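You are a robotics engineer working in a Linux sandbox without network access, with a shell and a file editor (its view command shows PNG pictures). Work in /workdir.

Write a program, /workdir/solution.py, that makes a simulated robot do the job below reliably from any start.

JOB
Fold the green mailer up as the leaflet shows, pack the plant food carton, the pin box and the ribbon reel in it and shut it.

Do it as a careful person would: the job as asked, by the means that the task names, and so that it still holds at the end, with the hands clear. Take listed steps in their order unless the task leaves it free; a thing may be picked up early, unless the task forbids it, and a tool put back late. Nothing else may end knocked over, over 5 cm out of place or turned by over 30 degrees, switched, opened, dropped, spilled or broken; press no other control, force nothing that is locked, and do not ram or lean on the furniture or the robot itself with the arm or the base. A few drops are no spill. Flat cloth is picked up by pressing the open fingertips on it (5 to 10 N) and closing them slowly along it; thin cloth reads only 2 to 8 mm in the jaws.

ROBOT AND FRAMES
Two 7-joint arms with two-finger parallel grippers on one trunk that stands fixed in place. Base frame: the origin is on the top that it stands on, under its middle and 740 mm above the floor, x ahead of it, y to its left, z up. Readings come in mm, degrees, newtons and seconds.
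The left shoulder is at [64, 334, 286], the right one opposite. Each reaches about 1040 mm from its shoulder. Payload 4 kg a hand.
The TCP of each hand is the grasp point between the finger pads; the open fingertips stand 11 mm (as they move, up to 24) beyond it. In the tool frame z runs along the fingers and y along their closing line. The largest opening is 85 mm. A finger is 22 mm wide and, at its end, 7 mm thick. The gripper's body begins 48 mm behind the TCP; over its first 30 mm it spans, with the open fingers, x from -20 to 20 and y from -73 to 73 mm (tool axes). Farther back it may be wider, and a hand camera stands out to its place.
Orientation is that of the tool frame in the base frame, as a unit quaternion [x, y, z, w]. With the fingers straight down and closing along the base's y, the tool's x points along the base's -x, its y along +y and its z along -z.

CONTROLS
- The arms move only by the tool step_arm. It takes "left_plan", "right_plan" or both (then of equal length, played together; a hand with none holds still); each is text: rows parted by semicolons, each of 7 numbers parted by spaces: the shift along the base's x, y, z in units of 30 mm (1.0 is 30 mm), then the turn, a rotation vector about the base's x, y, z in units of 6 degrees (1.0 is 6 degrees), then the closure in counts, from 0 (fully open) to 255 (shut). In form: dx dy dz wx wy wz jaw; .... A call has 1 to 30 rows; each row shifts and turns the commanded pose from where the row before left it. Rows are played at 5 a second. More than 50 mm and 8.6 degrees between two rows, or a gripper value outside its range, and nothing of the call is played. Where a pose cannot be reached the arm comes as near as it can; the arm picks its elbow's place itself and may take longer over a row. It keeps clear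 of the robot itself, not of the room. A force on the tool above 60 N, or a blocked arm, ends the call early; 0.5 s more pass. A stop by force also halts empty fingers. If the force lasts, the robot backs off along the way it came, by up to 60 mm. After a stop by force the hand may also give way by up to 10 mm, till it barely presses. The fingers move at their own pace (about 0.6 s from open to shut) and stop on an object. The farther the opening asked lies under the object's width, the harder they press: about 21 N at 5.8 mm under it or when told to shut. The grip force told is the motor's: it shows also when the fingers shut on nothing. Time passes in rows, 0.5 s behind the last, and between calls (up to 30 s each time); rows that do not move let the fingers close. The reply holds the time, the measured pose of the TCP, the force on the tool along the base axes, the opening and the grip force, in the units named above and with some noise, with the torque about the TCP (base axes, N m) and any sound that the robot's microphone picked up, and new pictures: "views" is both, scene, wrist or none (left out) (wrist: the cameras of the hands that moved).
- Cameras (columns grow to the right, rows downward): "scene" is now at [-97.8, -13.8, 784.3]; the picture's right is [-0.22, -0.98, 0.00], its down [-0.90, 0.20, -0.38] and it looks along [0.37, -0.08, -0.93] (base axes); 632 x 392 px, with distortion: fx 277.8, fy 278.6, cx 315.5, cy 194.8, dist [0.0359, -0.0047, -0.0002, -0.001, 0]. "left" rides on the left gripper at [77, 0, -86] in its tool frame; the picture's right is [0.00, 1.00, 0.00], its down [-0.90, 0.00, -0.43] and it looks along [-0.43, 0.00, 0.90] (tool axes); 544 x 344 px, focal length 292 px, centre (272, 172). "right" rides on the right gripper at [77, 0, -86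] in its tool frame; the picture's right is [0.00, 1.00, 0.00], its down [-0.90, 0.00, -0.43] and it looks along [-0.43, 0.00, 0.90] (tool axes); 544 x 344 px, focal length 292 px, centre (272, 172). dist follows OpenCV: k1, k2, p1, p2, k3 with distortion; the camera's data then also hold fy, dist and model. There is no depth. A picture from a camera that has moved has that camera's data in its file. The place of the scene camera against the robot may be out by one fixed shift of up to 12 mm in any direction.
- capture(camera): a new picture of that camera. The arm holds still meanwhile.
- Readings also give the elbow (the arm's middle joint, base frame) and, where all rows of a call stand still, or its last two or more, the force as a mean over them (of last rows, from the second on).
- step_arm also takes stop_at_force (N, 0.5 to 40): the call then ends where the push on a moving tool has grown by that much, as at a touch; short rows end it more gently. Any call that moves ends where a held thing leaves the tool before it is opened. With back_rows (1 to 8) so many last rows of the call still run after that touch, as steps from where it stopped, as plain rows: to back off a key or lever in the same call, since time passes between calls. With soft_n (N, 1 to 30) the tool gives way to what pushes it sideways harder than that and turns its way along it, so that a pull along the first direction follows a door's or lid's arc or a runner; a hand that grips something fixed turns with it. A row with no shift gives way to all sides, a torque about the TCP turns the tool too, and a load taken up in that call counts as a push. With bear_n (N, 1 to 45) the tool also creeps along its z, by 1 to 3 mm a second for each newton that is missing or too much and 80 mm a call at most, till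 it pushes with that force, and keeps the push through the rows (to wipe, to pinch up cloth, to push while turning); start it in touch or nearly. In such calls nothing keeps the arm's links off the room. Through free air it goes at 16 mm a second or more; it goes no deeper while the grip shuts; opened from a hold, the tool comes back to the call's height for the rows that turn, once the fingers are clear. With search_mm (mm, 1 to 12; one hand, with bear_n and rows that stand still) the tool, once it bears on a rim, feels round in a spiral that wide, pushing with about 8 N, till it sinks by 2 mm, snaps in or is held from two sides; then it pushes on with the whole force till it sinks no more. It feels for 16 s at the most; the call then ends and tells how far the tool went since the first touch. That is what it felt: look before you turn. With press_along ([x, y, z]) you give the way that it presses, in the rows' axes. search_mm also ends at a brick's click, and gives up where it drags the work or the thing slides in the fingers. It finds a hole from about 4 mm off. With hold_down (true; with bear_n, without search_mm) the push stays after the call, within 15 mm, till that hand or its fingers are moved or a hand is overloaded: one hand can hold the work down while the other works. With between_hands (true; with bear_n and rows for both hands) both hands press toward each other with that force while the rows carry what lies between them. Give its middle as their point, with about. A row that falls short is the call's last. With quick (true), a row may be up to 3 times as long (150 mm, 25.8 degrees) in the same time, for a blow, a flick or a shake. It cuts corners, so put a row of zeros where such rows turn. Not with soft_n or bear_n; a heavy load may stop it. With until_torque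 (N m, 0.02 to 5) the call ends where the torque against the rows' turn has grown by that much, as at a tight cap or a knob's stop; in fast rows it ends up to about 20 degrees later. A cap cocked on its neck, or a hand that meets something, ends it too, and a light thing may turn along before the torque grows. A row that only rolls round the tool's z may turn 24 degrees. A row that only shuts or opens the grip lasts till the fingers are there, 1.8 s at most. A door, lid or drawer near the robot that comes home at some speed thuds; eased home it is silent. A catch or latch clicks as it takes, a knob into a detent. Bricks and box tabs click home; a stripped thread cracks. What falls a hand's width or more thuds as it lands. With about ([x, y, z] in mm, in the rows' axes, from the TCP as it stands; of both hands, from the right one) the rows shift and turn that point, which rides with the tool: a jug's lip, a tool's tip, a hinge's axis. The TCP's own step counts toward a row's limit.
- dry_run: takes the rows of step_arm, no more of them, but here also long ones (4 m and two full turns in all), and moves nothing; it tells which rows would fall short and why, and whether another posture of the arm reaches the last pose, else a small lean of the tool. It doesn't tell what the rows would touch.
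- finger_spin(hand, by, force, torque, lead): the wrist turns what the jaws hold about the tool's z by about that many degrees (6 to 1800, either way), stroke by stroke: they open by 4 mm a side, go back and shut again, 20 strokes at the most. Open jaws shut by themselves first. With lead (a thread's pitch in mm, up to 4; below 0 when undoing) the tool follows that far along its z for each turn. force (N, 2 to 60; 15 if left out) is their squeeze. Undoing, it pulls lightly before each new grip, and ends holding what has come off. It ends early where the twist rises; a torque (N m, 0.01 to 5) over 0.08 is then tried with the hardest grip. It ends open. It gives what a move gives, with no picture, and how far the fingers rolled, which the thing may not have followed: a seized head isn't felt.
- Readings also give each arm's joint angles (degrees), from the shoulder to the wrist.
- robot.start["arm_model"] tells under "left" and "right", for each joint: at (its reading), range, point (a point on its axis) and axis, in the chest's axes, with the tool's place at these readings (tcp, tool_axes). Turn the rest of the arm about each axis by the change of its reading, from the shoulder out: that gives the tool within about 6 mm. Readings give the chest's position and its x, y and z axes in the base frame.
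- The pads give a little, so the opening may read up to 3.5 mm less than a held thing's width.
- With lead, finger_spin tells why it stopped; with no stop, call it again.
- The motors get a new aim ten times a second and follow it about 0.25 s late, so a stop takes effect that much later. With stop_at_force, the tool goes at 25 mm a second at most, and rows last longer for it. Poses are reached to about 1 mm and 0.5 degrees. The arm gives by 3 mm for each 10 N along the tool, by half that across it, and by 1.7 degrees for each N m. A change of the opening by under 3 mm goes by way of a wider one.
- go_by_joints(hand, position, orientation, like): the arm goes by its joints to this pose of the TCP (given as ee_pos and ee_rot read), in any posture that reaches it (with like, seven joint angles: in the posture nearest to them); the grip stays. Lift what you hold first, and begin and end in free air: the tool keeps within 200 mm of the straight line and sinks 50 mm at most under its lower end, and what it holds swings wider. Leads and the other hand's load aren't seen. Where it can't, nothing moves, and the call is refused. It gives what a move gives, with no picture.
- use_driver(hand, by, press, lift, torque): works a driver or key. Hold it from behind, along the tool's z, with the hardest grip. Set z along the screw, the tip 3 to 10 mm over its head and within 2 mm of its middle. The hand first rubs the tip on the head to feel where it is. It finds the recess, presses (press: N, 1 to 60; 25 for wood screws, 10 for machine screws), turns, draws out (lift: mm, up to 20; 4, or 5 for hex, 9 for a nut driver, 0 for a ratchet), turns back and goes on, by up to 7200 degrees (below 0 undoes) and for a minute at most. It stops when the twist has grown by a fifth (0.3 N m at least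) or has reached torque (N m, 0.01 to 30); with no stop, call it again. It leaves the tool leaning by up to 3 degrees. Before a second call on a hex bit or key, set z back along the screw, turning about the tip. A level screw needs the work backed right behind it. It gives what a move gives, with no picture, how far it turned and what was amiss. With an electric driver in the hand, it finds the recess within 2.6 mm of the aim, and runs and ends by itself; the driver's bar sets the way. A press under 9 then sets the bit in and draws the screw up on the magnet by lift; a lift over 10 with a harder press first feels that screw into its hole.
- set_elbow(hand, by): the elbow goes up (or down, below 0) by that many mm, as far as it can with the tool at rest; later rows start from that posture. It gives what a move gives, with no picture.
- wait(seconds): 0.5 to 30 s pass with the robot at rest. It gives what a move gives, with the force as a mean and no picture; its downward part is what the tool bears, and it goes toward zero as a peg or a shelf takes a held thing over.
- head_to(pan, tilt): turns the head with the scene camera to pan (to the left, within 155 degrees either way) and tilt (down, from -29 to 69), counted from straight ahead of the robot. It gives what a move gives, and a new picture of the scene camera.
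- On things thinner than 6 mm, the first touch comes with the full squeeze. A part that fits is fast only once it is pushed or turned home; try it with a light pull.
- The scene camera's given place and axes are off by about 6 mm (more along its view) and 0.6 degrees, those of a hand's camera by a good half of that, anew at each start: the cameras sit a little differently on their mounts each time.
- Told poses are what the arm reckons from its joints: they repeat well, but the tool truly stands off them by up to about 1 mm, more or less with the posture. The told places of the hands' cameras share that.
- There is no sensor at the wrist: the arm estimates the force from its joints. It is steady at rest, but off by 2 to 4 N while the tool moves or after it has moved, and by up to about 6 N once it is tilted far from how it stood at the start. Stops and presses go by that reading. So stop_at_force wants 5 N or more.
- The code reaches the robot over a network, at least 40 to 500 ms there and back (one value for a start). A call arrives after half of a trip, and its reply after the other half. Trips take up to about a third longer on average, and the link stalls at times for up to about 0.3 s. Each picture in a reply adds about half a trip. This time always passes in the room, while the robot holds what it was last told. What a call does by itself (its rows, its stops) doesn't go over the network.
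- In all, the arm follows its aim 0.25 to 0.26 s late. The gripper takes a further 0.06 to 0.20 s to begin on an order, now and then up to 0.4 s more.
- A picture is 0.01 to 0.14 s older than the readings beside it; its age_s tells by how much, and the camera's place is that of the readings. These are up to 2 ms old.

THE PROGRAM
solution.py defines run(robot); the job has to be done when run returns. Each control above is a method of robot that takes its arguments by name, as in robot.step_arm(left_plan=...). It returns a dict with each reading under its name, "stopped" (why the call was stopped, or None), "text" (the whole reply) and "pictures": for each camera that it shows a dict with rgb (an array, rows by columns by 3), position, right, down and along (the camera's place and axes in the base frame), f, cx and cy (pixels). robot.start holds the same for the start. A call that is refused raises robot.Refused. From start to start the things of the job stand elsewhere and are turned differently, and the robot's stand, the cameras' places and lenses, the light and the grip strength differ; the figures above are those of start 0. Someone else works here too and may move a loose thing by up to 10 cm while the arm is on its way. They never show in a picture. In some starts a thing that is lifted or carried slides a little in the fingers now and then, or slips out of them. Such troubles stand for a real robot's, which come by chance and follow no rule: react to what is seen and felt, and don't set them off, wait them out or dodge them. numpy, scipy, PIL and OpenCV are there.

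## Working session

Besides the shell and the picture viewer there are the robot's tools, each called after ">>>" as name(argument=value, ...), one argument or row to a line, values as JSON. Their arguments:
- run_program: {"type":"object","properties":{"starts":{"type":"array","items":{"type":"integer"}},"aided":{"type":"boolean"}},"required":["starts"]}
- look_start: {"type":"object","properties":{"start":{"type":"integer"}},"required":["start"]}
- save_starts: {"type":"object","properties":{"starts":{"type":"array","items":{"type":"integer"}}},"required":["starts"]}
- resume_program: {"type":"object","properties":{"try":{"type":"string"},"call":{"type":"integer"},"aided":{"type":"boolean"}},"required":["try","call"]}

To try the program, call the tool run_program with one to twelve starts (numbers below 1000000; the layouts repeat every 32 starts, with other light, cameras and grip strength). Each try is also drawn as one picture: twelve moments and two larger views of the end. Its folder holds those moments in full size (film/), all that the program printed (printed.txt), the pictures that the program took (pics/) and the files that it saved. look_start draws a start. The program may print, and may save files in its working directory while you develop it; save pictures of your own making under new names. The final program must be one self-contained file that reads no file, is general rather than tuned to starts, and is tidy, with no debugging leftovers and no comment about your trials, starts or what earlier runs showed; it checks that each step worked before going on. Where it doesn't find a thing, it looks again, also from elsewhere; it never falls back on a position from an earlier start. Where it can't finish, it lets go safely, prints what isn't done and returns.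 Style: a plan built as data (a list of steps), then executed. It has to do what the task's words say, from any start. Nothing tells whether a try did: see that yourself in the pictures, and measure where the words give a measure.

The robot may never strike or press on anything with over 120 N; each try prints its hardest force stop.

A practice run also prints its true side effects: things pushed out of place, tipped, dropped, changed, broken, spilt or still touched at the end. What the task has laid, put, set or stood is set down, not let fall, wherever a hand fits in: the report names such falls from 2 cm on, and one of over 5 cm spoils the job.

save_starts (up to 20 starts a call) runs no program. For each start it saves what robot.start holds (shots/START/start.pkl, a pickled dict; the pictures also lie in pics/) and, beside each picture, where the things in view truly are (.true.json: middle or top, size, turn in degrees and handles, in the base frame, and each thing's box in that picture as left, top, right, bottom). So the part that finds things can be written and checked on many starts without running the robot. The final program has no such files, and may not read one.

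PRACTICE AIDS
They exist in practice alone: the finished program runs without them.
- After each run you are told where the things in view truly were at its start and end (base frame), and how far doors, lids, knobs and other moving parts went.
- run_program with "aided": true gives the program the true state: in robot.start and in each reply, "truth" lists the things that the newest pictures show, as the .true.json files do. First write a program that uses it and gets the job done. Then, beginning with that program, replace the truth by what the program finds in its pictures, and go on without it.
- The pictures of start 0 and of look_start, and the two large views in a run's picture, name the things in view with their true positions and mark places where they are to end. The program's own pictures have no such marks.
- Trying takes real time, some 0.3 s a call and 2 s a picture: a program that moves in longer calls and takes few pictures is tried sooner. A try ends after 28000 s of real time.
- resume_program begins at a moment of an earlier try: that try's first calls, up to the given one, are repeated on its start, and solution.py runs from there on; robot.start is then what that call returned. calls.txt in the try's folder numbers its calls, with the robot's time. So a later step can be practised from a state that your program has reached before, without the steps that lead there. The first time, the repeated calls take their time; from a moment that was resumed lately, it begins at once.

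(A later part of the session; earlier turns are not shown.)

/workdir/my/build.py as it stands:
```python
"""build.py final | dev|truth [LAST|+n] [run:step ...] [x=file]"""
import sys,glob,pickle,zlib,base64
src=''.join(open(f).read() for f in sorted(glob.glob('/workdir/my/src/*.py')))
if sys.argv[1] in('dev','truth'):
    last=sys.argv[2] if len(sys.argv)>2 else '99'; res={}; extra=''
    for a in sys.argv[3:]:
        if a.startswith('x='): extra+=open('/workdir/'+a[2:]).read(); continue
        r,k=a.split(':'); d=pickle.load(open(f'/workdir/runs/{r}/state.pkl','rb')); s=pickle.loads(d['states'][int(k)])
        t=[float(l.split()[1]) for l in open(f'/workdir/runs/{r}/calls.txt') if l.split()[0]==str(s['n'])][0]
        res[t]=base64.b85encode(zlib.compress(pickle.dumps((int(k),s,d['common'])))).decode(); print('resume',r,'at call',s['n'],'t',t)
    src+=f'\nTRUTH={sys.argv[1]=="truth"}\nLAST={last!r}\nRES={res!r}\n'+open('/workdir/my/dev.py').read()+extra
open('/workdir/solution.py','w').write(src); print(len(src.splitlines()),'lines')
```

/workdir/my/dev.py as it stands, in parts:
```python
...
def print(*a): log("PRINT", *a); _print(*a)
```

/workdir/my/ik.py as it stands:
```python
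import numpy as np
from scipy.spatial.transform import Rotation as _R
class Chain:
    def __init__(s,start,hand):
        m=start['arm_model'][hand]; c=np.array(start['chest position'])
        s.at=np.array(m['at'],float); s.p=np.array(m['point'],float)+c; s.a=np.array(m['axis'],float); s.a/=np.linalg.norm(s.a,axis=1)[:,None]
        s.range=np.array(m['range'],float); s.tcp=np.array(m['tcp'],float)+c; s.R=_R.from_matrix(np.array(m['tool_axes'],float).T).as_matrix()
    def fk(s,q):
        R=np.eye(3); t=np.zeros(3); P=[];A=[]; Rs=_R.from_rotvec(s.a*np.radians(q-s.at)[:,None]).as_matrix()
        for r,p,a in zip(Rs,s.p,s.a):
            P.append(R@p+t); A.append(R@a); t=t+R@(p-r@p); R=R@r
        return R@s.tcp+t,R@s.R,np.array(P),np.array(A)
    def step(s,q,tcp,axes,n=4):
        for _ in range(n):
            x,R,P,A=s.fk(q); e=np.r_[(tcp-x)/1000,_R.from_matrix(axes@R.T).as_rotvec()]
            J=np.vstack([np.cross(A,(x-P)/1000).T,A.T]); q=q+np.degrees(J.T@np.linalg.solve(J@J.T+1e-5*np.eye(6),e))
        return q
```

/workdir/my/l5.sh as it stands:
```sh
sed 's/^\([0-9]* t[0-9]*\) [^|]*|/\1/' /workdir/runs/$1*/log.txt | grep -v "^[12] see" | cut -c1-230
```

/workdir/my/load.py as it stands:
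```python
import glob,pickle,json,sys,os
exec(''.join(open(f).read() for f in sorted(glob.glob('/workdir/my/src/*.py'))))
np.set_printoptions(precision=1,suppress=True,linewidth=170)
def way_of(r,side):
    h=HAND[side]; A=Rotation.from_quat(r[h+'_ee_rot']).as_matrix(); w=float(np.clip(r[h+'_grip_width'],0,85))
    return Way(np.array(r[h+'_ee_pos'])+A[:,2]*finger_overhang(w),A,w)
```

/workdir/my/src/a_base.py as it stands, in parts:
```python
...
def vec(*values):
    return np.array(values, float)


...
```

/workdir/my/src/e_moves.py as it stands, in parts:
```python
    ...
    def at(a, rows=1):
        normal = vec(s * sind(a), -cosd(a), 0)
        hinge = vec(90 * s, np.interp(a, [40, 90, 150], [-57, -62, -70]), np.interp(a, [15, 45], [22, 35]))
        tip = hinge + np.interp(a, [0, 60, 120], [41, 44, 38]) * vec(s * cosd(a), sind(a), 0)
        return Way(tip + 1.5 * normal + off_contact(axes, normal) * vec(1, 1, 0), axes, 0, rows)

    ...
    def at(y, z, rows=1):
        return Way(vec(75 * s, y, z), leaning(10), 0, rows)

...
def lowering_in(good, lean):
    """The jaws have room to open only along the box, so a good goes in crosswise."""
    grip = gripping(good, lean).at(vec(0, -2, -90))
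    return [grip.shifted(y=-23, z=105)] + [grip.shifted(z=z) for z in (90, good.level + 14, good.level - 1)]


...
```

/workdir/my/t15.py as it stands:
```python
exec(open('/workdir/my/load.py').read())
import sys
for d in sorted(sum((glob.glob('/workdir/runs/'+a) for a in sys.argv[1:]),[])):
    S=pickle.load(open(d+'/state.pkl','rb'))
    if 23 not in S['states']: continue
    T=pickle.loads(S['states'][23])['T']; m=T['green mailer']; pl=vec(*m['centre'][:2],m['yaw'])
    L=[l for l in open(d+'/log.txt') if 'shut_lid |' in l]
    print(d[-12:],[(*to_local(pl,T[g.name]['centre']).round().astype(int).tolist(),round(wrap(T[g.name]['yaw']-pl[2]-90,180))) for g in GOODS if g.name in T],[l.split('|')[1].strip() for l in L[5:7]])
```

```bash
cd /workdir && sh my/l5.sh 066 | grep -v " see " | sed 's/top([^)]*)//; s/~[0-9.]*//' | cut -c1-190
```

```text
== 23 shut the lid (call 372, cpu 1)
{'RWT': 85.6, 'ROW': 90.4, 'RIW': 93.8, 'RFE': 90.2, 'RBE': 91.0, 'T': 40.4, 'RW': 93.9, 'FW': 86.3, 'BW': 83.7, 'L': 1.5, 'LW': 93.9, 'LIW': 92.1}
376 t674 r (-128,-5,50) F(-5,2,29) w85 > FW=86.3 BW=83.8 L=1.5 T=40.4 tip(37.1,229.6) crease(73,179)  box(0.0,-6.0,0.0)  
377 t676 r (-128,-5,49) F(-3,1,32) w85 > FW=86.3 BW=83.8 L=1.5 T=40.4 tip(37.1,229.6) crease(73,179)  box(0.0,-6.0,0.0)  
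378 t678 l (11,100,171) F(-1,-1,1) w0 | (r F(-3,1,32)) > FW=86.3 BW=83.8 L=1.5 T=40.4 tip(37.1,229.6) crease(73,179)  box(0.0,-6.0,0.0)  
379 t679 l (10,45,168) F(-1,5,-2) w20 | (r F(-3,1,32)) > FW=86.3 BW=84.2 L=25.3 T=39.9 tip(-26.5,204.9) crease(27,174)  box(0.0,-6.0,0.0)  
380 t681 l (10,-45,136) F(0,2,1) w65 | (r F(-3,1,31)) > FW=86.3 BW=90.0 L=51.8 T=43.7 tip(-91.1,132.5) crease(-30,138)  box(0.0,-6.0,0.0)  
381 t683 l (10,-20,106) F(1,-4,2) w55 | (r F(-3,1,31)) > FW=86.3 BW=90.0 L=53.3 T=117.2 tip(-41.6,75.1) crease(-31,136)  box(0.0,-6.0,0.0)  
382 t684 l (10,-22,92) F(0,-1,2) w52 | (r F(-2,1,30)) > FW=86.3 BW=90.0 L=57.4 T=120.2 tip(-38.4,67.9) crease(-36,130)  box(0.0,-6.0,0.0)  
383 t687 l (10,-26,79) F(0,-4,8) w54 | (r F(-2,1,30)) > FW=86.3 BW=84.8 L=85.7 T=90.4 tip(-55.1,27.5) crease(-45,88)  box(0.0,-6.0,0.0)  
384 t688 l (10,-27,74) F(-1,-4,8) w54 | (r F(-2,1,30)) > FW=86.3 BW=85.0 L=91.8 T=86.2 tip(-54.4,15.1) crease(-47,76)  box(0.0,-6.0,0.0)  
385 t689 l (11,-23,73) F(-1,-1,-1) w52 > FW=86.3 BW=84.5 L=93.1 T=85.2 tip(-54.1,13.6) crease(-46,75)  box(2.0,-2.0,1.0) stopped in row 1 (left hand): the held thing left the tool; the comma
386 t690 l (11,-23,100) F(-1,2,-2) w52 | r (-127,-5,49) F(-1,1,15) w85 > FW=86.3 BW=84.8 L=93.1 T=85.2 tip(-54.2,13.1) crease(-47,74)  box(2.0,-2.0,1.0)  
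387 t691 l (10,-40,100) F(-1,2,-1) w0 | (r F(0,1,15)) > FW=86.3 BW=84.5 L=93.1 T=85.2 tip(-54.1,13.6) crease(-46,75)  box(2.0,-2.0,1.0)  
388 t696 l (10,-40,70) F(-1,1,3) w0 | (r F(-1,1,15)) > FW=86.2 BW=84.8 L=95.7 T=83.0 tip(-53.8,8.1) crease(-47,69)  box(2.0,-2.0,1.0)  
389 t697 l (11,-40,130) F(-1,2,-1) w0 | (r F(-1,1,15)) > FW=86.2 BW=84.8 L=95.7 T=83.0 tip(-53.8,8.1) crease(-47,69)  box(2.0,-2.0,1.0)  
390 t699 r (-128,-7,91) F(-1,-1,-1) w81 > FW=86.2 BW=84.8 L=95.7 T=83.0 tip(-53.8,8.1) crease(-47,69)  box(2.0,-2.0,1.0)  
391 t702 l (136,-45,215) F(-2,2,0) w85 | r (-187,-23,160) F(0,0,0) w81 > FW=86.2 BW=84.8 L=95.7 T=83.0 tip(-53.8,8.1) crease(-47,69)  box(2.0,-2.0,1.0)  
392 t704 l J (0,0,1) q(33,5,1,118,-4,62,-30) like(33,0,-4,-31) > FW=86.2 BW=84.8 L=95.7 T=83.0 tip(-53.8,8.1) crease(-47,69)  box(2.0,-2.0,1.0)  
  FIT 0.64 (238,31,91) err[0.8, -2.7, -0.3] L=2/96 T=44/83 RWT=86/91 RIW=94/88
  FIT 0.64 (238,31,91) err[0.8, -2.7, -0.3] L=2/96 T=44/83 RWT=86/91 RIW=94/88
  FIT 0.74 (238,31,91) err[1.0, -2.8, -0.2] L=91/96 T=86/83 RWT=86/91 RIW=94/88
== 24 take the hands away (call 395, cpu 3)
396 t710 l (416,-177,370) F(-1,1,0) w85 | r (-485,-165,370) F(0,0,-2) w85 > FW=86.2 BW=84.8 L=95.7 T=83.0 tip(-53.8,8.1) crease(-47,69)  box(2.9,1.0,0.2)  
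397 t711 l J (0,0,0) q(-14,21,1,70,5,106,16) like(-15,0,5,16) > FW=86.2 BW=84.8 L=95.7 T=83.0 tip(-53.8,8.1) crease(-47,69)  box(2.9,1.0,0.2)  
398 t713 r J (0,0,-1) q(-14,21,1,70,5,107,16) like(-15,0,5,16) > FW=86.2 BW=84.8 L=95.7 T=83.0 tip(-53.8,8.1) crease(-47,69)  box(2.9,1.0,0.2)  
399 t744 module_as_main/_run_code/first_fix > FW=86.2 BW=84.8 L=95.7 T=83.0 tip(-53.8,8.1) crease(-47,69)  box(2.9,1.0,0.2)  
END 25 400 {'scene': [0.0, 0.0, 0.0, 0.0, 0.0, 0.0], 'left': [0.0, 0.0, 0.0, 0.0, 0.0, 0.0], 'right': [0.0, 0.0, 0.0, 0.0, 0.0, 0.0]}
```

```bash
cd /workdir && ls runs/066*/film; python3 -c "
from PIL import Image; im=Image.open('runs/066_start3201/film.png'); print(im.size); w,h=im.size; im.crop((0,int(h*0.55),w,h)).save('/tmp/e.png')"
```

```text
00_669s.png
01_669s.png
02_673s.png
03_673s.png
04_704s.png
05_704s.png
06_744s.png
07_744s.png
08_744s.png
09_744s.png
10_744s.png
11_744s.png
(1280, 1000)
```

View /tmp/e.png

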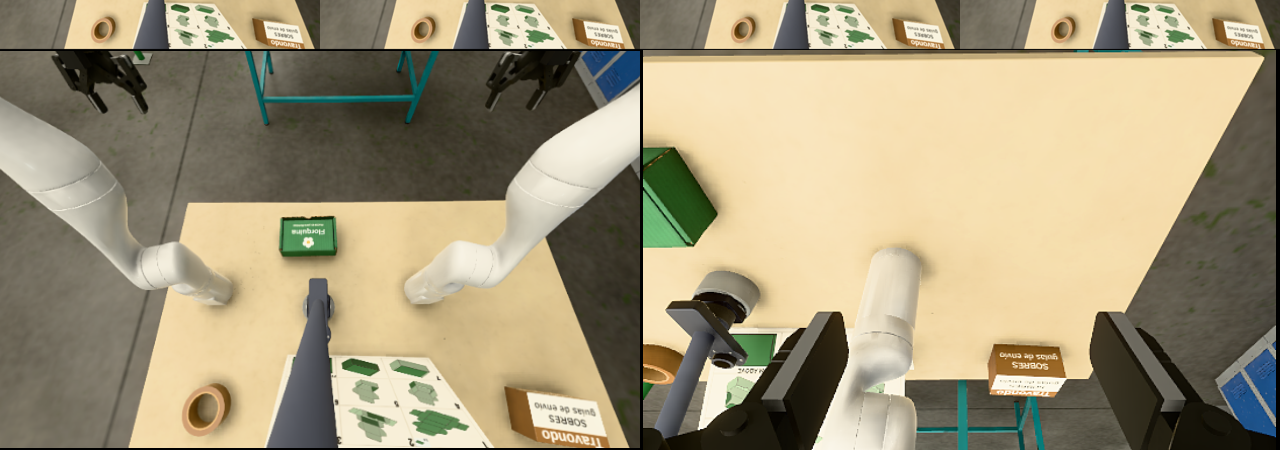

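```bash
cd /workdir && python3 my/t15.py '055*' | cut -c1-220; python3 - <<'EOF'
import sys; sys.path.insert(0,'/workdir/my'); from ed import *
sub('e','.at(vec(0, -2, -90))','.at(vec(0, 1, -90))')
EOF
python3 my/build.py final; OMP_NUM_THREADS=1 timeout 500 python3 my/sim.py 0 21 2>&1 | tail -12
```

```text
s/055_start0 [(2, -2, 11, 0), (2, -2, 27, 0), (3, -1, 43, -75)] ['l (9,-25,79) F(2,-3,4) w53', 'l (9,-25,74) F(2,-2,5) w54']
/055_start10 [(0, -1, 11, 0), (0, -2, 27, 0), (1, -1, 43, 76)] ['l (9,-25,78) F(1,-5,3) w54', 'l (10,-25,72) F(-1,-3,4) w53']
/055_start11 [(0, -1, 11, 0), (1, -2, 27, -1), (1, 1, 43, 9)] ['l (10,-25,78) F(-1,0,4) w52', 'l (10,-24,72) F(-3,3,3) w52']
/055_start14 [(0, 1, 11, -1), (0, -2, 27, 0), (0, -2, 43, -81)] ['l (9,-23,78) F(0,0,3) w53', 'l (9,-24,72) F(-2,1,2) w52']
/055_start15 [(0, -3, 11, 0), (0, -3, 27, 0), (-1, -3, 43, 39)] ['l (10,-25,77) F(0,1,5) w52', 'l (10,-24,73) F(1,2,7) w52']
/055_start17 [(-1, -2, 11, 0), (0, -2, 27, 0), (0, -1, 43, -58)] ['l (10,-25,76) F(0,-3,5) w52', 'l (10,-24,73) F(0,-2,9) w53']
/055_start21 [(0, 0, 11, 0), (0, -2, 27, 1), (0, -3, 43, 64)] ['l (10,-24,77) F(1,1,4) w53', 'l (10,-24,72) F(1,1,4) w52']
/055_start23 [(-2, -1, 11, 0), (-2, -2, 27, 0), (-1, -1, 43, -83)] ['l (9,-25,77) F(0,-3,7) w52', 'l (9,-25,72) F(-1,0,6) w52']
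/055_start26 [(1, -2, 11, 1), (0, -2, 27, 1), (0, -1, 43, -36)] ['l (10,-24,76) F(1,-1,4) w53', 'l (10,-24,72) F(2,-1,4) w53']
s/055_start3 [(0, -1, 11, 0), (-1, -1, 27, 1), (-2, -1, 43, 10)] ['l (9,-25,78) F(0,-2,4) w53', 'l (9,-25,72) F(0,-1,3) w52']
s/055_start6 [(0, -2, 11, 0), (0, -1, 27, 0), (0, -1, 43, -69)] ['l (10,-26,78) F(-1,-1,4) w54', 'l (9,-26,73) F(-2,-2,4) w54']
s/055_start7 [(0, -2, 11, 1), (-1, -2, 27, 0), (0, -2, 43, 76)] ['l (9,-25,77) F(-3,-2,4) w52', 'l (9,-24,71) F(-2,-2,3) w52']
2027 lines
0 step 24 calls 382 J 33 t 675 cpu 16 parks 2 {'0strainT': 4}
21 step 24 calls 372 J 21 t 661 cpu 20 parks 1 {'2strainT': 5, '2strain': 3}
```

>>> run_program(
  starts=[3301,3297,3317,3318,3320,3321,3322,3323,3324,3325,3326,3327],
)

```text
start 3301: the program ran to its end; ended at 840 s after 423 calls; force stops 0; side effects: none; picture: runs/067_start3301/film.png
truly, at the start (base frame, mm): green mailer middle [280.0, -165.0, 2.0], turned 98.0 degrees; plant food carton middle [207.0, -521.0, 8.0], turned -33.0 degrees; green mailer inside top [276.0, -166.0, 3.0], turned 98.0 degrees; pin box middle [91.0, 104.0, 8.0], turned 81.0 degrees; ribbon reel middle [154.0, 202.0, 8.0], turned -60.0 degrees; green mailer left inner wall middle [308.0, -366.0, 2.0], turned to 0.0 degrees (shut 90.0, open 0.0); green mailer right front ear middle [353.0, -39.0, 2.0], turned to -0.0 degrees (shut 90.0, open 0.0); green mailer left wall top middle [303.0, -329.0, 2.0], turned to 0.0 degrees (shut 90.0, open 0.0); green mailer left front ear middle [385.0, -267.0, 2.0], turned to -0.0 degrees (shut 90.0, open 0.0); green mailer front wall middle [370.0, -153.0, 2.0], turned to 0.0 degrees (shut 90.0, open 0.0); green mailer left outer wall middle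 [298.0, -292.0, 2.0], turned to -0.0 degrees (shut 90.0, open 0.0); green mailer right outer wall middle [263.0, -38.0, 2.0], turned to -0.0 degrees (shut 90.0, open 0.0); green mailer left back ear middle [207.0, -291.0, 2.0], turned to 0.0 degrees (shut 90.0, open 0.0); green mailer right wall top middle [258.0, -1.0, 2.0], turned to 0.0 degrees (shut 90.0, open 0.0); green mailer right inner wall middle [252.0, 36.0, 2.0], turned to 0.0 degrees (shut 90.0, open 0.0)
truly, at the end (base frame, mm): green mailer middle [244.0, 31.0, 2.0], turned 91.0 degrees
truly, parts that move: green mailer left inner wall turns from 90 (shut) to 0 (open) degrees: 0 at the start, 0 to 124.6 on the way, 87.8 at the end; green mailer right front ear turns from 90 (shut) to 0 (open) degrees: -0 at the start, -25.6 to 160.6 on the way, 89.5 at the end; green mailer left wall top turns from 90 (shut) to 0 (open) degrees: 0 at the start, 0 to 92.7 on the way, 91.6 at the end; green mailer left front ear turns from 90 (shut) to 0 (open) degrees: -0 at the start, -25.6 to 159.3 on the way, 89.5 at the end; green mailer front wall turns from 90 (shut) to 0 (open) degrees: 0 at the start, 0 to 145.8 on the way, 86.5 at the end; green mailer left outer wall turns from 90 (shut) to 0 (open) degrees: -0 at the start, -0.1 to 90.5 on the way, 89.6 at the end; green mailer right outer wall turns from 90 (shut) to 0 (open) degrees: -0 at the start, -0.1 to 90.4 on the way, 89.6 at the end; green mailer left back ear turns from 90 (shut) to 0 (open) degrees: 0 at the start, 0 to 159.9 on the way, 89.5 at the end
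make room on the bench: stopped in row 18 (left hand): the held thing left the tool; the commanded pose is now the measured one
The mailer is folded, packed and shut.

start 3297: the program ran to its end; ended at 813 s after 418 calls; force stops 0; side effects: none; picture: runs/067_start3297/film.png
truly, at the start (base frame, mm): green mailer middle [179.0, -11.0, 2.0], turned 101.0 degrees; green mailer inside top [175.0, -12.0, 3.0], turned 101.0 degrees; pin box middle [329.0, 94.0, 8.0], turned -80.0 degrees; ribbon reel middle [253.0, 281.0, 8.0], turned 44.0 degrees; green mailer left front ear middle [289.0, -107.0, 2.0], turned to -0.0 degrees (shut 90.0, open 0.0); green mailer front wall middle [268.0, 6.0, 2.0], turned to 0.0 degrees (shut 90.0, open 0.0); green mailer right front ear middle [244.0, 119.0, 2.0], turned to -0.0 degrees (shut 90.0, open 0.0); green mailer left inner wall middle [218.0, -210.0, 2.0], turned to 0.0 degrees (shut 90.0, open 0.0); green mailer left wall top middle [211.0, -174.0, 2.0], turned to 0.0 degrees (shut 90.0, open 0.0); green mailer left outer wall middle [203.0, -137.0, 2.0], turned to -0.0 degrees (shut 90.0, open 0.0); green mailer right outer wall middle [154.0, 114.0, 2.0], turned to -0.0 degrees (shut 90.0, open 0.0); green mailer right wall top middle [147.0, 152.0, 2.0], turned to 0.0 degrees (shut 90.0, open 0.0); green mailer right inner wall middle [139.0, 188.0, 2.0], turned to 0.0 degrees (shut 90.0, open 0.0)
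truly, at the end (base frame, mm): green mailer middle [244.0, 32.0, 2.0], turned 91.0 degrees
truly, parts that move: green mailer left front ear turns from 90 (shut) to 0 (open) degrees: -0 at the start, -24.4 to 160.6 on the way, 89.5 at the end; green mailer front wall turns from 90 (shut) to 0 (open) degrees: 0 at the start, 0 to 145.4 on the way, 86.2 at the end; green mailer right front ear turns from 90 (shut) to 0 (open) degrees: -0 at the start, -24.4 to 161.5 on the way, 89.5 at the end; green mailer left inner wall turns from 90 (shut) to 0 (open) degrees: 0 at the start, 0 to 125.5 on the way, 86.3 at the end; green mailer left wall top turns from 90 (shut) to 0 (open) degrees: 0 at the start, -0.1 to 94.1 on the way, 93.1 at the end; green mailer left outer wall turns from 90 (shut) to 0 (open) degrees: -0 at the start, -0.1 to 90.5 on the way, 89.6 at the end; green mailer right outer wall turns from 90 (shut) to 0 (open) degrees: -0 at the start, -0.1 to 90.4 on the way, 89.6 at the end; green mailer right wall top turns from 90 (shut) to 0 (open) degrees: 0 at the start, 0 to 93.1 on the way, 87.7 at the end
The mailer is folded, packed and shut.

start 3317: the program ran to its end; ended at 730 s after 407 calls; force stops 0; side effects: none; picture: runs/067_start3317/film.png
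truly, at the start (base frame, mm): green mailer middle [210.0, -434.0, 2.0], turned -59.0 degrees; plant food carton middle [138.0, -96.0, 8.0], turned 14.0 degrees; pin box middle [460.0, -675.0, 8.0], turned -77.0 degrees; ribbon reel middle [518.0, -433.0, 8.0], turned 64.0 degrees; green mailer right lid wing middle [420.0, -432.0, 2.0], turned to 0.0 degrees (shut 90.0, open 0.0); leaflet middle [572.0, -96.0, 133.0], turned -47.0 degrees; green mailer right back ear middle [346.0, -485.0, 2.0], turned to 0.0 degrees (shut 90.0, open 0.0); green mailer right inner wall middle [315.0, -607.0, 2.0], turned to 0.0 degrees (shut 90.0, open 0.0); green mailer right wall top middle [296.0, -575.0, 2.0], turned to 0.0 degrees (shut 90.0, open 0.0); green mailer right outer wall middle [276.0, -543.0, 2.0], turned to -0.0 degrees (shut 90.0, open 0.0); green mailer lid middle [364.0, -340.0, 2.0], turned to -0.0 degrees (shut 90.0, open 0.0); green mailer back wall middle [288.0, -386.0, 2.0], turned to -0.0 degrees (shut 90.0, open 0.0); green mailer left lid wing middle [308.0, -248.0, 2.0], turned to 0.0 degrees (shut 90.0, open 0.0); green mailer tuck flap middle [437.0, -295.0, 2.0], turned to -0.0 degrees (shut 90.0, open 0.0); green mailer left back ear middle [227.0, -289.0, 2.0], turned to 0.0 degrees (shut 90.0, open 0.0); green mailer left inner wall middle [104.0, -260.0, 2.0], turned to 0.0 degrees (shut 90.0, open 0.0)
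truly, at the end (base frame, mm): green mailer middle [242.0, 33.0, 2.0], turned 90.0 degrees; green mailer right wall top middle [242.0, 123.0, 71.0], turned to 87.8 degrees (shut 90.0, open 0.0); envelope box middle [226.0, 297.0, 40.0], turned -51.0 degrees; green mailer right lid wing middle [234.0, 113.0, 45.0], turned to 94.0 degrees (shut 90.0, open 0.0); green mailer right front ear middle [276.0, 123.0, 36.0], turned to 89.5 degrees (shut 90.0, open 0.0); green mailer right outer wall middle [242.0, 126.0, 36.0], turned to 89.6 degrees (shut 90.0, open 0.0); green mailer right inner wall middle [242.0, 119.0, 37.0], turned to 91.6 degrees (shut 90.0, open 0.0); green mailer lid middle [234.0, 33.0, 70.0], turned to 95.2 degrees (shut 90.0, open 0.0); green mailer tuck flap middle [293.0, 33.0, 40.0], turned to 83.4 degrees (shut 90.0, open 0.0); green mailer front wall middle [301.0, 33.0, 36.0], turned to 85.8 degrees (shut 90.0, open 0.0); green mailer back wall middle [183.0, 32.0, 36.0], turned to 84.6 degrees (shut 90.0, open 0.0); green mailer left wall top middle [243.0, -58.0, 70.0], turned to 92.3 degrees (shut 90.0, open 0.0); green mailer left lid wing middle [235.0, -48.0, 45.0], turned to 94.1 degrees (shut 90.0, open 0.0)
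truly, parts that move: green mailer right lid wing turns from 90 (shut) to 0 (open) degrees: 0 at the start, -1.9 to 172 on the way, 94 at the end; green mailer right back ear turns from 90 (shut) to 0 (open) degrees: 0 at the start, 0 to 159.9 on the way, 89.5 at the end; green mailer right inner wall turns from 90 (shut) to 0 (open) degrees: 0 at the start, 0 to 125.8 on the way, 91.6 at the end; green mailer right wall top turns from 90 (shut) to 0 (open) degrees: 0 at the start, 0 to 90.9 on the way, 87.8 at the end; green mailer right outer wall turns from 90 (shut) to 0 (open) degrees: -0 at the start, -0.1 to 90.5 on the way, 89.6 at the end; green mailer lid turns from 90 (shut) to 0 (open) degrees: -0 at the start, -15.2 to 95.3 on the way, 95.2 at the end; green mailer back wall turns from 90 (shut) to 0 (open) degrees: -0 at the start, -0 to 88.6 on the way, 84.6 at the end; green mailer left lid wing turns from 90 (shut) to 0 (open) degrees: 0 at the start, -0.1 to 172 on the way, 94.1 at the end
The mailer is folded, packed and shut.

start 3318: the program ran to its end; ended at 910 s after 441 calls; force stops 0; side effects: none; picture: runs/067_start3318/film.png
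truly, at the start (base frame, mm): green mailer middle [114.0, -156.0, 2.0], turned -82.0 degrees; plant food carton middle [150.0, 164.0, 8.0], turned -127.0 degrees; green mailer inside top [118.0, -156.0, 3.0], turned -82.0 degrees; pin box middle [327.0, -341.0, 8.0], turned -59.0 degrees; ribbon reel middle [225.0, -427.0, 8.0], turned -158.0 degrees; green mailer tuck flap middle [378.0, -119.0, 2.0], turned to -0.0 degrees (shut 90.0, open 0.0); leaflet middle [569.0, -25.0, 133.0], turned -90.0 degrees; green mailer left lid wing middle [278.0, -25.0, 2.0], turned to 0.0 degrees (shut 90.0, open 0.0); green mailer lid middle [293.0, -131.0, 2.0], turned to -0.0 degrees (shut 90.0, open 0.0); green mailer left back ear middle [187.0, -30.0, 2.0], turned to 0.0 degrees (shut 90.0, open 0.0); green mailer back wall middle [204.0, -143.0, 2.0], turned to -0.0 degrees (shut 90.0, open 0.0); green mailer right lid wing middle [307.0, -238.0, 2.0], turned to 0.0 degrees (shut 90.0, open 0.0); tape roll middle [610.0, -500.0, 24.0], turned -90.0 degrees; green mailer right back ear middle [219.0, -258.0, 2.0], turned to 0.0 degrees (shut 90.0, open 0.0); green mailer left outer wall middle [96.0, -29.0, 2.0], turned to -0.0 degrees (shut 90.0, open 0.0); green mailer left wall top middle [91.0, 8.0, 2.0], turned to 0.0 degrees (shut 90.0, open 0.0)
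truly, at the end (base frame, mm): green mailer middle [243.0, 30.0, 2.0], turned 91.0 degrees; envelope box middle [620.0, 400.0, 40.0], turned -96.0 degrees; tape roll middle [610.0, -500.0, 24.0], turned -90.0 degrees
truly, parts that move: green mailer tuck flap turns from 90 (shut) to 0 (open) degrees: -0 at the start, -0 to 114.9 on the way, 84.6 at the end; green mailer left lid wing turns from 90 (shut) to 0 (open) degrees: 0 at the start, 0 to 172 on the way, 94.6 at the end; green mailer lid turns from 90 (shut) to 0 (open) degrees: -0 at the start, -14.8 to 94.3 on the way, 94.3 at the end; green mailer left back ear turns from 90 (shut) to 0 (open) degrees: 0 at the start, 0 to 160.9 on the way, 89.5 at the end; green mailer back wall turns from 90 (shut) to 0 (open) degrees: -0 at the start, -0 to 88.7 on the way, 85.9 at the end; green mailer right lid wing turns from 90 (shut) to 0 (open) degrees: 0 at the start, -1.8 to 172 on the way, 96.6 at the end; green mailer right back ear turns from 90 (shut) to 0 (open) degrees: 0 at the start, 0 to 158.5 on the way, 89.5 at the end; green mailer left outer wall turns from 90 (shut) to 0 (open) degrees: -0 at the start, -0.1 to 90.5 on the way, 89.6 at the end
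The mailer is folded, packed and shut.

start 3320: the program ran to its end; ended at 773 s after 415 calls; force stops 0; side effects: none; picture: runs/067_start3320/film.png
truly, at the start (base frame, mm): green mailer middle [181.0, 71.0, 2.0], turned -122.0 degrees; plant food carton middle [263.0, 433.0, 8.0], turned 116.0 degrees; green mailer inside top [184.0, 69.0, 3.0], turned -122.0 degrees; pin box middle [155.0, -216.0, 8.0], turned 10.0 degrees; ribbon reel middle [335.0, -197.0, 8.0], turned 70.0 degrees; green mailer tuck flap middle [405.0, -72.0, 2.0], turned to -0.0 degrees (shut 90.0, open 0.0); leaflet middle [598.0, 78.0, 133.0], turned -96.0 degrees; green mailer left inner wall middle [290.0, 242.0, 2.0], turned to 0.0 degrees (shut 90.0, open 0.0); green mailer left wall top middle [270.0, 211.0, 2.0], turned to 0.0 degrees (shut 90.0, open 0.0); green mailer left back ear middle [318.0, 120.0, 2.0], turned to 0.0 degrees (shut 90.0, open 0.0); green mailer lid middle [333.0, -26.0, 2.0], turned to -0.0 degrees (shut 90.0, open 0.0); envelope box middle [620.0, 500.0, 40.0], turned -96.0 degrees; green mailer left outer wall middle [250.0, 179.0, 2.0], turned to -0.0 degrees (shut 90.0, open 0.0); green mailer left lid wing middle [391.0, 65.0, 2.0], turned to 0.0 degrees (shut 90.0, open 0.0); tape roll middle [610.0, -400.0, 24.0], turned -90.0 degrees; green mailer right lid wing middle [275.0, -117.0, 2.0], turned to 0.0 degrees (shut 90.0, open 0.0)
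truly, at the end (base frame, mm): green mailer middle [241.0, 31.0, 2.0], turned 90.0 degrees; envelope box middle [620.0, 500.0, 40.0], turned -96.0 degrees; tape roll middle [610.0, -400.0, 24.0], turned -90.0 degrees
truly, parts that move: green mailer tuck flap turns from 90 (shut) to 0 (open) degrees: -0 at the start, -0 to 118 on the way, 84.1 at the end; green mailer left inner wall turns from 90 (shut) to 0 (open) degrees: 0 at the start, 0 to 123.6 on the way, 86.4 at the end; green mailer left wall top turns from 90 (shut) to 0 (open) degrees: 0 at the start, 0 to 94.1 on the way, 93 at the end; green mailer left back ear turns from 90 (shut) to 0 (open) degrees: 0 at the start, 0 to 160 on the way, 89.5 at the end; green mailer lid turns from 90 (shut) to 0 (open) degrees: -0 at the start, -14.1 to 94.7 on the way, 94.7 at the end; green mailer left outer wall turns from 90 (shut) to 0 (open) degrees: -0 at the start, -0.1 to 90.5 on the way, 89.6 at the end; green mailer left lid wing turns from 90 (shut) to 0 (open) degrees: 0 at the start, 0 to 172 on the way, 94.4 at the end; green mailer right lid wing turns from 90 (shut) to 0 (open) degrees: 0 at the start, -2.4 to 172 on the way, 94.3 at the end
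The mailer is folded, packed and shut.

start 3321: the program ran to its end; ended at 801 s after 413 calls; force stops 0; side effects: none; picture: runs/067_start3321/film.png
truly, at the start (base frame, mm): green mailer middle [291.0, 86.0, 2.0], turned 111.0 degrees; plant food carton middle [134.0, -206.0, 8.0], turned 102.0 degrees; green mailer inside top [287.0, 85.0, 3.0], turned 111.0 degrees; pin box middle [342.0, 364.0, 8.0], turned 156.0 degrees; ribbon reel middle [75.0, 231.0, 8.0], turned 146.0 degrees; green mailer left front ear middle [416.0, 11.0, 2.0], turned to -0.0 degrees (shut 90.0, open 0.0); green mailer left outer wall middle [337.0, -33.0, 2.0], turned to -0.0 degrees (shut 90.0, open 0.0); green mailer front wall middle [376.0, 119.0, 2.0], turned to 0.0 degrees (shut 90.0, open 0.0); green mailer left wall top middle [350.0, -69.0, 2.0], turned to 0.0 degrees (shut 90.0, open 0.0); green mailer left inner wall middle [364.0, -103.0, 2.0], turned to 0.0 degrees (shut 90.0, open 0.0); green mailer left back ear middle [249.0, -53.0, 2.0], turned to 0.0 degrees (shut 90.0, open 0.0); green mailer back wall middle [206.0, 54.0, 2.0], turned to -0.0 degrees (shut 90.0, open 0.0); green mailer right front ear middle [334.0, 226.0, 2.0], turned to -0.0 degrees (shut 90.0, open 0.0); green mailer right outer wall middle [245.0, 206.0, 2.0], turned to -0.0 degrees (shut 90.0, open 0.0); green mailer left lid wing middle [161.0, -78.0, 2.0], turned to 0.0 degrees (shut 90.0, open 0.0); green mailer right back ear middle [166.0, 162.0, 2.0], turned to 0.0 degrees (shut 90.0, open 0.0)
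truly, at the end (base frame, mm): green mailer middle [243.0, 33.0, 2.0], turned 91.0 degrees
truly, parts that move: green mailer left front ear turns from 90 (shut) to 0 (open) degrees: -0 at the start, -23.4 to 159.5 on the way, 89.5 at the end; green mailer left outer wall turns from 90 (shut) to 0 (open) degrees: -0 at the start, -0.1 to 90.5 on the way, 89.6 at the end; green mailer front wall turns from 90 (shut) to 0 (open) degrees: 0 at the start, 0 to 145 on the way, 86 at the end; green mailer left wall top turns from 90 (shut) to 0 (open) degrees: 0 at the start, 0 to 86 on the way, 84.8 at the end; green mailer left inner wall turns from 90 (shut) to 0 (open) degrees: 0 at the start, 0 to 125.4 on the way, 94.6 at the end; green mailer left back ear turns from 90 (shut) to 0 (open) degrees: 0 at the start, 0 to 159.8 on the way, 89.5 at the end; green mailer back wall turns from 90 (shut) to 0 (open) degrees: -0 at the start, -0.1 to 88.6 on the way, 85.8 at the end; green mailer right front ear turns from 90 (shut) to 0 (open) degrees: -0 at the start, -23.4 to 160 on the way, 89.5 at the end
The mailer is folded, packed and shut.

start 3322: the program ran to its end; ended at 725 s after 417 calls; force stops 0; side effects: none; picture: runs/067_start3322/film.png
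truly, at the start (base frame, mm): green mailer middle [203.0, -443.0, 2.0], turned -65.0 degrees; plant food carton middle [15.0, -127.0, 8.0], turned -122.0 degrees; pin box middle [519.0, -592.0, 8.0], turned 4.0 degrees; ribbon reel middle [521.0, -448.0, 8.0], turned 144.0 degrees; leaflet middle [551.0, -139.0, 133.0], turned -43.0 degrees; green mailer right lid wing middle [412.0, -463.0, 2.0], turned to 0.0 degrees (shut 90.0, open 0.0); green mailer right back ear middle [333.0, -508.0, 2.0], turned to 0.0 degrees (shut 90.0, open 0.0); green mailer right inner wall middle [290.0, -626.0, 2.0], turned to 0.0 degrees (shut 90.0, open 0.0); green mailer right wall top middle [274.0, -593.0, 2.0], turned to 0.0 degrees (shut 90.0, open 0.0); green mailer right outer wall middle [257.0, -558.0, 2.0], turned to -0.0 degrees (shut 90.0, open 0.0); green mailer lid middle [366.0, -365.0, 2.0], turned to -0.0 degrees (shut 90.0, open 0.0); green mailer back wall middle [285.0, -404.0, 2.0], turned to -0.0 degrees (shut 90.0, open 0.0); green mailer tuck flap middle [443.0, -329.0, 2.0], turned to -0.0 degrees (shut 90.0, open 0.0); green mailer left lid wing middle [320.0, -268.0, 2.0], turned to 0.0 degrees (shut 90.0, open 0.0); green mailer left back ear middle [234.0, -300.0, 2.0], turned to 0.0 degrees (shut 90.0, open 0.0)
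truly, at the end (base frame, mm): green mailer middle [244.0, 33.0, 2.0], turned 91.0 degrees; green mailer right wall top middle [243.0, 123.0, 71.0], turned to 85.3 degrees (shut 90.0, open 0.0); envelope box middle [226.0, 297.0, 40.0], turned -51.0 degrees; green mailer right lid wing middle [235.0, 113.0, 45.0], turned to 93.8 degrees (shut 90.0, open 0.0); green mailer right front ear middle [277.0, 123.0, 36.0], turned to 89.5 degrees (shut 90.0, open 0.0); green mailer right outer wall middle [243.0, 127.0, 36.0], turned to 89.6 degrees (shut 90.0, open 0.0); green mailer right inner wall middle [243.0, 119.0, 37.0], turned to 94.0 degrees (shut 90.0, open 0.0); green mailer lid middle [236.0, 33.0, 70.0], turned to 95.0 degrees (shut 90.0, open 0.0); green mailer tuck flap middle [294.0, 34.0, 39.0], turned to 83.7 degrees (shut 90.0, open 0.0); green mailer front wall middle [303.0, 34.0, 36.0], turned to 85.9 degrees (shut 90.0, open 0.0); green mailer back wall middle [184.0, 32.0, 36.0], turned to 85.0 degrees (shut 90.0, open 0.0); green mailer left wall top middle [245.0, -57.0, 70.0], turned to 94.0 degrees (shut 90.0, open 0.0); green mailer left lid wing middle [237.0, -47.0, 45.0], turned to 93.9 degrees (shut 90.0, open 0.0); leaflet middle [575.0, -145.0, 133.0], turned -46.0 degrees
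truly, parts that move: green mailer right lid wing turns from 90 (shut) to 0 (open) degrees: 0 at the start, -3.2 to 172 on the way, 93.8 at the end; green mailer right back ear turns from 90 (shut) to 0 (open) degrees: 0 at the start, 0 to 159.5 on the way, 89.5 at the end; green mailer right inner wall turns from 90 (shut) to 0 (open) degrees: 0 at the start, 0 to 125.9 on the way, 94 at the end; green mailer right wall top turns from 90 (shut) to 0 (open) degrees: 0 at the start, -0.2 to 89.6 on the way, 85.3 at the end; green mailer right outer wall turns from 90 (shut) to 0 (open) degrees: -0 at the start, -0.1 to 90.4 on the way, 89.6 at the end; green mailer lid turns from 90 (shut) to 0 (open) degrees: -0 at the start, -14.4 to 95 on the way, 95 at the end; green mailer back wall turns from 90 (shut) to 0 (open) degrees: -0 at the start, -0 to 89.7 on the way, 85 at the end; green mailer tuck flap turns from 90 (shut) to 0 (open) degrees: -0 at the start, -0 to 107.6 on the way, 83.7 at the end
The mailer is folded, packed and shut.

start 3323: the program ran to its end; ended at 699 s after 388 calls; force stops 0; side effects: none; picture: runs/067_start3323/film.png
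truly, at the start (base frame, mm): green mailer middle [252.0, -53.0, 2.0], turned 93.0 degrees; plant food carton middle [298.0, -399.0, 8.0], turned 116.0 degrees; green mailer inside top [248.0, -53.0, 3.0], turned 93.0 degrees; pin box middle [242.0, 330.0, 8.0], turned 108.0 degrees; ribbon reel middle [133.0, 195.0, 8.0], turned 179.0 degrees; green mailer right front ear middle [337.0, 66.0, 2.0], turned to -0.0 degrees (shut 90.0, open 0.0); green mailer left front ear middle [347.0, -164.0, 2.0], turned to -0.0 degrees (shut 90.0, open 0.0); green mailer right inner wall middle [243.0, 150.0, 2.0], turned to 0.0 degrees (shut 90.0, open 0.0); green mailer right wall top middle [245.0, 113.0, 2.0], turned to 0.0 degrees (shut 90.0, open 0.0); green mailer left inner wall middle [261.0, -256.0, 2.0], turned to 0.0 degrees (shut 90.0, open 0.0); green mailer left wall top middle [260.0, -218.0, 2.0], turned to 0.0 degrees (shut 90.0, open 0.0); green mailer right outer wall middle [247.0, 75.0, 2.0], turned to -0.0 degrees (shut 90.0, open 0.0); green mailer left outer wall middle [258.0, -181.0, 2.0], turned to -0.0 degrees (shut 90.0, open 0.0); green mailer front wall middle [343.0, -49.0, 2.0], turned to 0.0 degrees (shut 90.0, open 0.0); green mailer left back ear middle [168.0, -172.0, 2.0], turned to 0.0 degrees (shut 90.0, open 0.0); green mailer right back ear middle [158.0, 58.0, 2.0], turned to 0.0 degrees (shut 90.0, open 0.0)
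truly, at the end (base frame, mm): green mailer middle [244.0, 31.0, 2.0], turned 91.0 degrees
truly, parts that move: green mailer right front ear turns from 90 (shut) to 0 (open) degrees: -0 at the start, -24 to 160.3 on the way, 89.5 at the end; green mailer left front ear turns from 90 (shut) to 0 (open) degrees: -0 at the start, -24 to 159.6 on the way, 89.5 at the end; green mailer right inner wall turns from 90 (shut) to 0 (open) degrees: 0 at the start, 0 to 124.2 on the way, 96 at the end; green mailer right wall top turns from 90 (shut) to 0 (open) degrees: 0 at the start, 0 to 86.9 on the way, 83.3 at the end; green mailer left inner wall turns from 90 (shut) to 0 (open) degrees: 0 at the start, 0 to 124.6 on the way, 94 at the end; green mailer left wall top turns from 90 (shut) to 0 (open) degrees: 0 at the start, 0 to 86.3 on the way, 85.4 at the end; green mailer right outer wall turns from 90 (shut) to 0 (open) degrees: -0 at the start, -0.1 to 90.4 on the way, 89.6 at the end; green mailer left outer wall turns from 90 (shut) to 0 (open) degrees: -0 at the start, -0.1 to 90.5 on the way, 89.6 at the end
The mailer is folded, packed and shut.

start 3324: the program ran to its end; ended at 854 s after 443 calls; force stops 0; side effects: none; picture: runs/067_start3324/film.png
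truly, at the start (base frame, mm): green mailer middle [210.0, 204.0, 2.0], turned -113.0 degrees; green mailer inside top [213.0, 202.0, 3.0], turned -113.0 degrees; pin box middle [129.0, -150.0, 8.0], turned 172.0 degrees; ribbon reel middle [267.0, -32.0, 8.0], turned 157.0 degrees; green mailer right lid wing middle [335.0, 35.0, 2.0], turned to 0.0 degrees (shut 90.0, open 0.0); green mailer tuck flap middle [455.0, 101.0, 2.0], turned to -0.0 degrees (shut 90.0, open 0.0); green mailer lid middle [376.0, 134.0, 2.0], turned to -0.0 degrees (shut 90.0, open 0.0); green mailer right back ear middle [248.0, 63.0, 2.0], turned to 0.0 degrees (shut 90.0, open 0.0); leaflet middle [565.0, 315.0, 133.0], turned -74.0 degrees; green mailer back wall middle [294.0, 169.0, 2.0], turned to -0.0 degrees (shut 90.0, open 0.0); green mailer left inner wall middle [288.0, 391.0, 2.0], turned to 0.0 degrees (shut 90.0, open 0.0); envelope box middle [620.0, 700.0, 40.0], turned -96.0 degrees; green mailer left wall top middle [273.0, 357.0, 2.0], turned to 0.0 degrees (shut 90.0, open 0.0); green mailer left lid wing middle [417.0, 234.0, 2.0], turned to 0.0 degrees (shut 90.0, open 0.0); green mailer right outer wall middle [161.0, 85.0, 2.0], turned to -0.0 degrees (shut 90.0, open 0.0); green mailer right wall top middle [146.0, 50.0, 2.0], turned to 0.0 degrees (shut 90.0, open 0.0)
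truly, at the end (base frame, mm): green mailer middle [242.0, 32.0, 2.0], turned 90.0 degrees; leaflet middle [565.0, 315.0, 133.0], turned -74.0 degrees
truly, parts that move: green mailer right lid wing turns from 90 (shut) to 0 (open) degrees: 0 at the start, -2.1 to 172 on the way, 94.2 at the end; green mailer tuck flap turns from 90 (shut) to 0 (open) degrees: -0 at the start, -0 to 119.6 on the way, 84.5 at the end; green mailer lid turns from 90 (shut) to 0 (open) degrees: -0 at the start, -13.9 to 94.3 on the way, 94.3 at the end; green mailer right back ear turns from 90 (shut) to 0 (open) degrees: 0 at the start, 0 to 159 on the way, 89.5 at the end; green mailer back wall turns from 90 (shut) to 0 (open) degrees: -0 at the start, -0 to 90.5 on the way, 85.5 at the end; green mailer left inner wall turns from 90 (shut) to 0 (open) degrees: 0 at the start, 0 to 124.6 on the way, 85.7 at the end; green mailer left wall top turns from 90 (shut) to 0 (open) degrees: 0 at the start, 0 to 94.9 on the way, 93.7 at the end; green mailer left lid wing turns from 90 (shut) to 0 (open) degrees: 0 at the start, 0 to 172 on the way, 94.4 at the end
make room on the bench: stopped in row 13 (right hand): the held thing left the tool; the commanded pose is now the measured one
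The mailer is folded, packed and shut.

start 3325: the program ran to its end; ended at 797 s after 435 calls; force stops 0; side effects: none; picture: runs/067_start3325/film.png
truly, at the start (base frame, mm): green mailer middle [108.0, -161.0, 2.0], turned -99.0 degrees; plant food carton middle [60.0, 176.0, 8.0], turned -59.0 degrees; green mailer inside top [112.0, -162.0, 3.0], turned -99.0 degrees; pin box middle [43.0, -536.0, 8.0], turned 177.0 degrees; ribbon reel middle [321.0, -419.0, 8.0], turned -155.0 degrees; leaflet middle [507.0, -103.0, 133.0], turned -73.0 degrees; green mailer tuck flap middle [371.0, -204.0, 2.0], turned to -0.0 degrees (shut 90.0, open 0.0); green mailer left lid wing middle [304.0, -84.0, 2.0], turned to 0.0 degrees (shut 90.0, open 0.0); green mailer lid middle [286.0, -190.0, 2.0], turned to -0.0 degrees (shut 90.0, open 0.0); green mailer left back ear middle [215.0, -62.0, 2.0], turned to 0.0 degrees (shut 90.0, open 0.0); tape roll middle [560.0, -650.0, 24.0], turned -90.0 degrees; green mailer back wall middle [198.0, -176.0, 2.0], turned to -0.0 degrees (shut 90.0, open 0.0); green mailer right lid wing middle [268.0, -297.0, 2.0], turned to 0.0 degrees (shut 90.0, open 0.0); green mailer left outer wall middle [129.0, -35.0, 2.0], turned to -0.0 degrees (shut 90.0, open 0.0); green mailer left wall top middle [135.0, 3.0, 2.0], turned to 0.0 degrees (shut 90.0, open 0.0); envelope box middle [570.0, 250.0, 40.0], turned -96.0 degrees
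truly, at the end (base frame, mm): green mailer middle [244.0, 30.0, 2.0], turned 90.0 degrees; envelope box middle [570.0, 250.0, 40.0], turned -96.0 degrees; tape roll middle [560.0, -650.0, 24.0], turned -90.0 degrees
truly, parts that move: green mailer tuck flap turns from 90 (shut) to 0 (open) degrees: -0 at the start, -0 to 112.3 on the way, 83.8 at the end; green mailer left lid wing turns from 90 (shut) to 0 (open) degrees: 0 at the start, 0 to 172 on the way, 94.3 at the end; green mailer lid turns from 90 (shut) to 0 (open) degrees: -0 at the start, -13.8 to 94.9 on the way, 94.9 at the end; green mailer left back ear turns from 90 (shut) to 0 (open) degrees: 0 at the start, 0 to 159.9 on the way, 89.5 at the end; green mailer back wall turns from 90 (shut) to 0 (open) degrees: -0 at the start, -0 to 88.7 on the way, 85 at the end; green mailer right lid wing turns from 90 (shut) to 0 (open) degrees: 0 at the start, -1.5 to 172 on the way, 94.2 at the end; green mailer left outer wall turns from 90 (shut) to 0 (open) degrees: -0 at the start, -0.1 to 90.5 on the way, 89.6 at the end; green mailer left wall top turns from 90 (shut) to 0 (open) degrees: 0 at the start, -0.1 to 94.8 on the way, 93.9 at the end
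The mailer is folded, packed and shut.

start 3326: the program ran to its end; ended at 708 s after 423 calls; force stops 0; side effects: none; picture: runs/067_start3326/film.png
truly, at the start (base frame, mm): green mailer middle [247.0, -178.0, 2.0], turned 65.0 degrees; green mailer inside top [243.0, -176.0, 3.0], turned 65.0 degrees; pin box middle [207.0, 148.0, 8.0], turned -52.0 degrees; ribbon reel middle [109.0, 88.0, 8.0], turned -85.0 degrees; green mailer left front ear middle [279.0, -320.0, 2.0], turned to -0.0 degrees (shut 90.0, open 0.0); green mailer front wall middle [329.0, -217.0, 2.0], turned to 0.0 degrees (shut 90.0, open 0.0); green mailer right front ear middle [377.0, -112.0, 2.0], turned to -0.0 degrees (shut 90.0, open 0.0); green mailer right inner wall middle [334.0, 6.0, 2.0], turned to 0.0 degrees (shut 90.0, open 0.0); green mailer left wall top middle [176.0, -328.0, 2.0], turned to 0.0 degrees (shut 90.0, open 0.0); green mailer left inner wall middle [160.0, -361.0, 2.0], turned to 0.0 degrees (shut 90.0, open 0.0); green mailer left outer wall middle [192.0, -293.0, 2.0], turned to -0.0 degrees (shut 90.0, open 0.0); green mailer right wall top middle [318.0, -28.0, 2.0], turned to 0.0 degrees (shut 90.0, open 0.0); green mailer right outer wall middle [302.0, -62.0, 2.0], turned to -0.0 degrees (shut 90.0, open 0.0)
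truly, at the end (base frame, mm): green mailer middle [241.0, 29.0, 2.0], turned 93.0 degrees
truly, parts that move: green mailer left front ear turns from 90 (shut) to 0 (open) degrees: -0 at the start, -25.2 to 160.4 on the way, 89.5 at the end; green mailer front wall turns from 90 (shut) to 0 (open) degrees: 0 at the start, 0 to 145.7 on the way, 86.2 at the end; green mailer right front ear turns from 90 (shut) to 0 (open) degrees: -0 at the start, -25.2 to 161.2 on the way, 89.5 at the end; green mailer right inner wall turns from 90 (shut) to 0 (open) degrees: 0 at the start, 0 to 124.7 on the way, 91.7 at the end; green mailer left wall top turns from 90 (shut) to 0 (open) degrees: 0 at the start, 0 to 90.2 on the way, 89.2 at the end; green mailer left inner wall turns from 90 (shut) to 0 (open) degrees: 0 at the start, 0 to 125.1 on the way, 90.2 at the end; green mailer left outer wall turns from 90 (shut) to 0 (open) degrees: -0 at the start, -0.1 to 90.5 on the way, 89.6 at the end; green mailer right wall top turns from 90 (shut) to 0 (open) degrees: 0 at the start, 0 to 92.6 on the way, 87.7 at the end
pack the ribbon reel: stopped in row 8 (left hand): the held thing left the tool; the commanded pose is now the measured one
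The mailer is folded, packed and shut.

start 3327: the program ran to its end; ended at 687 s after 410 calls; force stops 0; side effects: none; picture: runs/067_start3327/film.png
truly, at the start (base frame, mm): green mailer middle [223.0, -81.0, 2.0], turned 67.0 degrees; plant food carton middle [261.0, -443.0, 8.0], turned 42.0 degrees; green mailer inside top [220.0, -79.0, 3.0], turned 67.0 degrees; pin box middle [351.0, 204.0, 8.0], turned -158.0 degrees; ribbon reel middle [183.0, 228.0, 8.0], turned 83.0 degrees; green mailer right inner wall middle [301.0, 107.0, 2.0], turned to 0.0 degrees (shut 90.0, open 0.0); green mailer right wall top middle [287.0, 72.0, 2.0], turned to 0.0 degrees (shut 90.0, open 0.0); green mailer right front ear middle [350.0, -9.0, 2.0], turned to -0.0 degrees (shut 90.0, open 0.0); green mailer right outer wall middle [273.0, 38.0, 2.0], turned to -0.0 degrees (shut 90.0, open 0.0); green mailer left front ear middle [262.0, -221.0, 2.0], turned to -0.0 degrees (shut 90.0, open 0.0); green mailer front wall middle [307.0, -116.0, 2.0], turned to 0.0 degrees (shut 90.0, open 0.0); green mailer right back ear middle [185.0, 60.0, 2.0], turned to 0.0 degrees (shut 90.0, open 0.0); green mailer left outer wall middle [174.0, -199.0, 2.0], turned to -0.0 degrees (shut 90.0, open 0.0); green mailer right lid wing middle [98.0, 88.0, 2.0], turned to 0.0 degrees (shut 90.0, open 0.0); green mailer left wall top middle [160.0, -234.0, 2.0], turned to 0.0 degrees (shut 90.0, open 0.0); green mailer back wall middle [139.0, -46.0, 2.0], turned to -0.0 degrees (shut 90.0, open 0.0)
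truly, at the end (base frame, mm): green mailer middle [243.0, 31.0, 2.0], turned 91.0 degrees
truly, parts that move: green mailer right inner wall turns from 90 (shut) to 0 (open) degrees: 0 at the start, 0 to 125.7 on the way, 92.2 at the end; green mailer right wall top turns from 90 (shut) to 0 (open) degrees: 0 at the start, 0 to 92.6 on the way, 87.2 at the end; green mailer right front ear turns from 90 (shut) to 0 (open) degrees: -0 at the start, -24 to 159.6 on the way, 89.5 at the end; green mailer right outer wall turns from 90 (shut) to 0 (open) degrees: -0 at the start, -0.1 to 90.4 on the way, 89.6 at the end; green mailer left front ear turns from 90 (shut) to 0 (open) degrees: -0 at the start, -24 to 159.8 on the way, 89.5 at the end; green mailer front wall turns from 90 (shut) to 0 (open) degrees: 0 at the start, 0 to 145.3 on the way, 85.9 at the end; green mailer right back ear turns from 90 (shut) to 0 (open) degrees: 0 at the start, 0 to 159.7 on the way, 89.5 at the end; green mailer left outer wall turns from 90 (shut) to 0 (open) degrees: -0 at the start, -0.1 to 90.6 on the way, 89.6 at the end
The mailer is folded, packed and shut.
```

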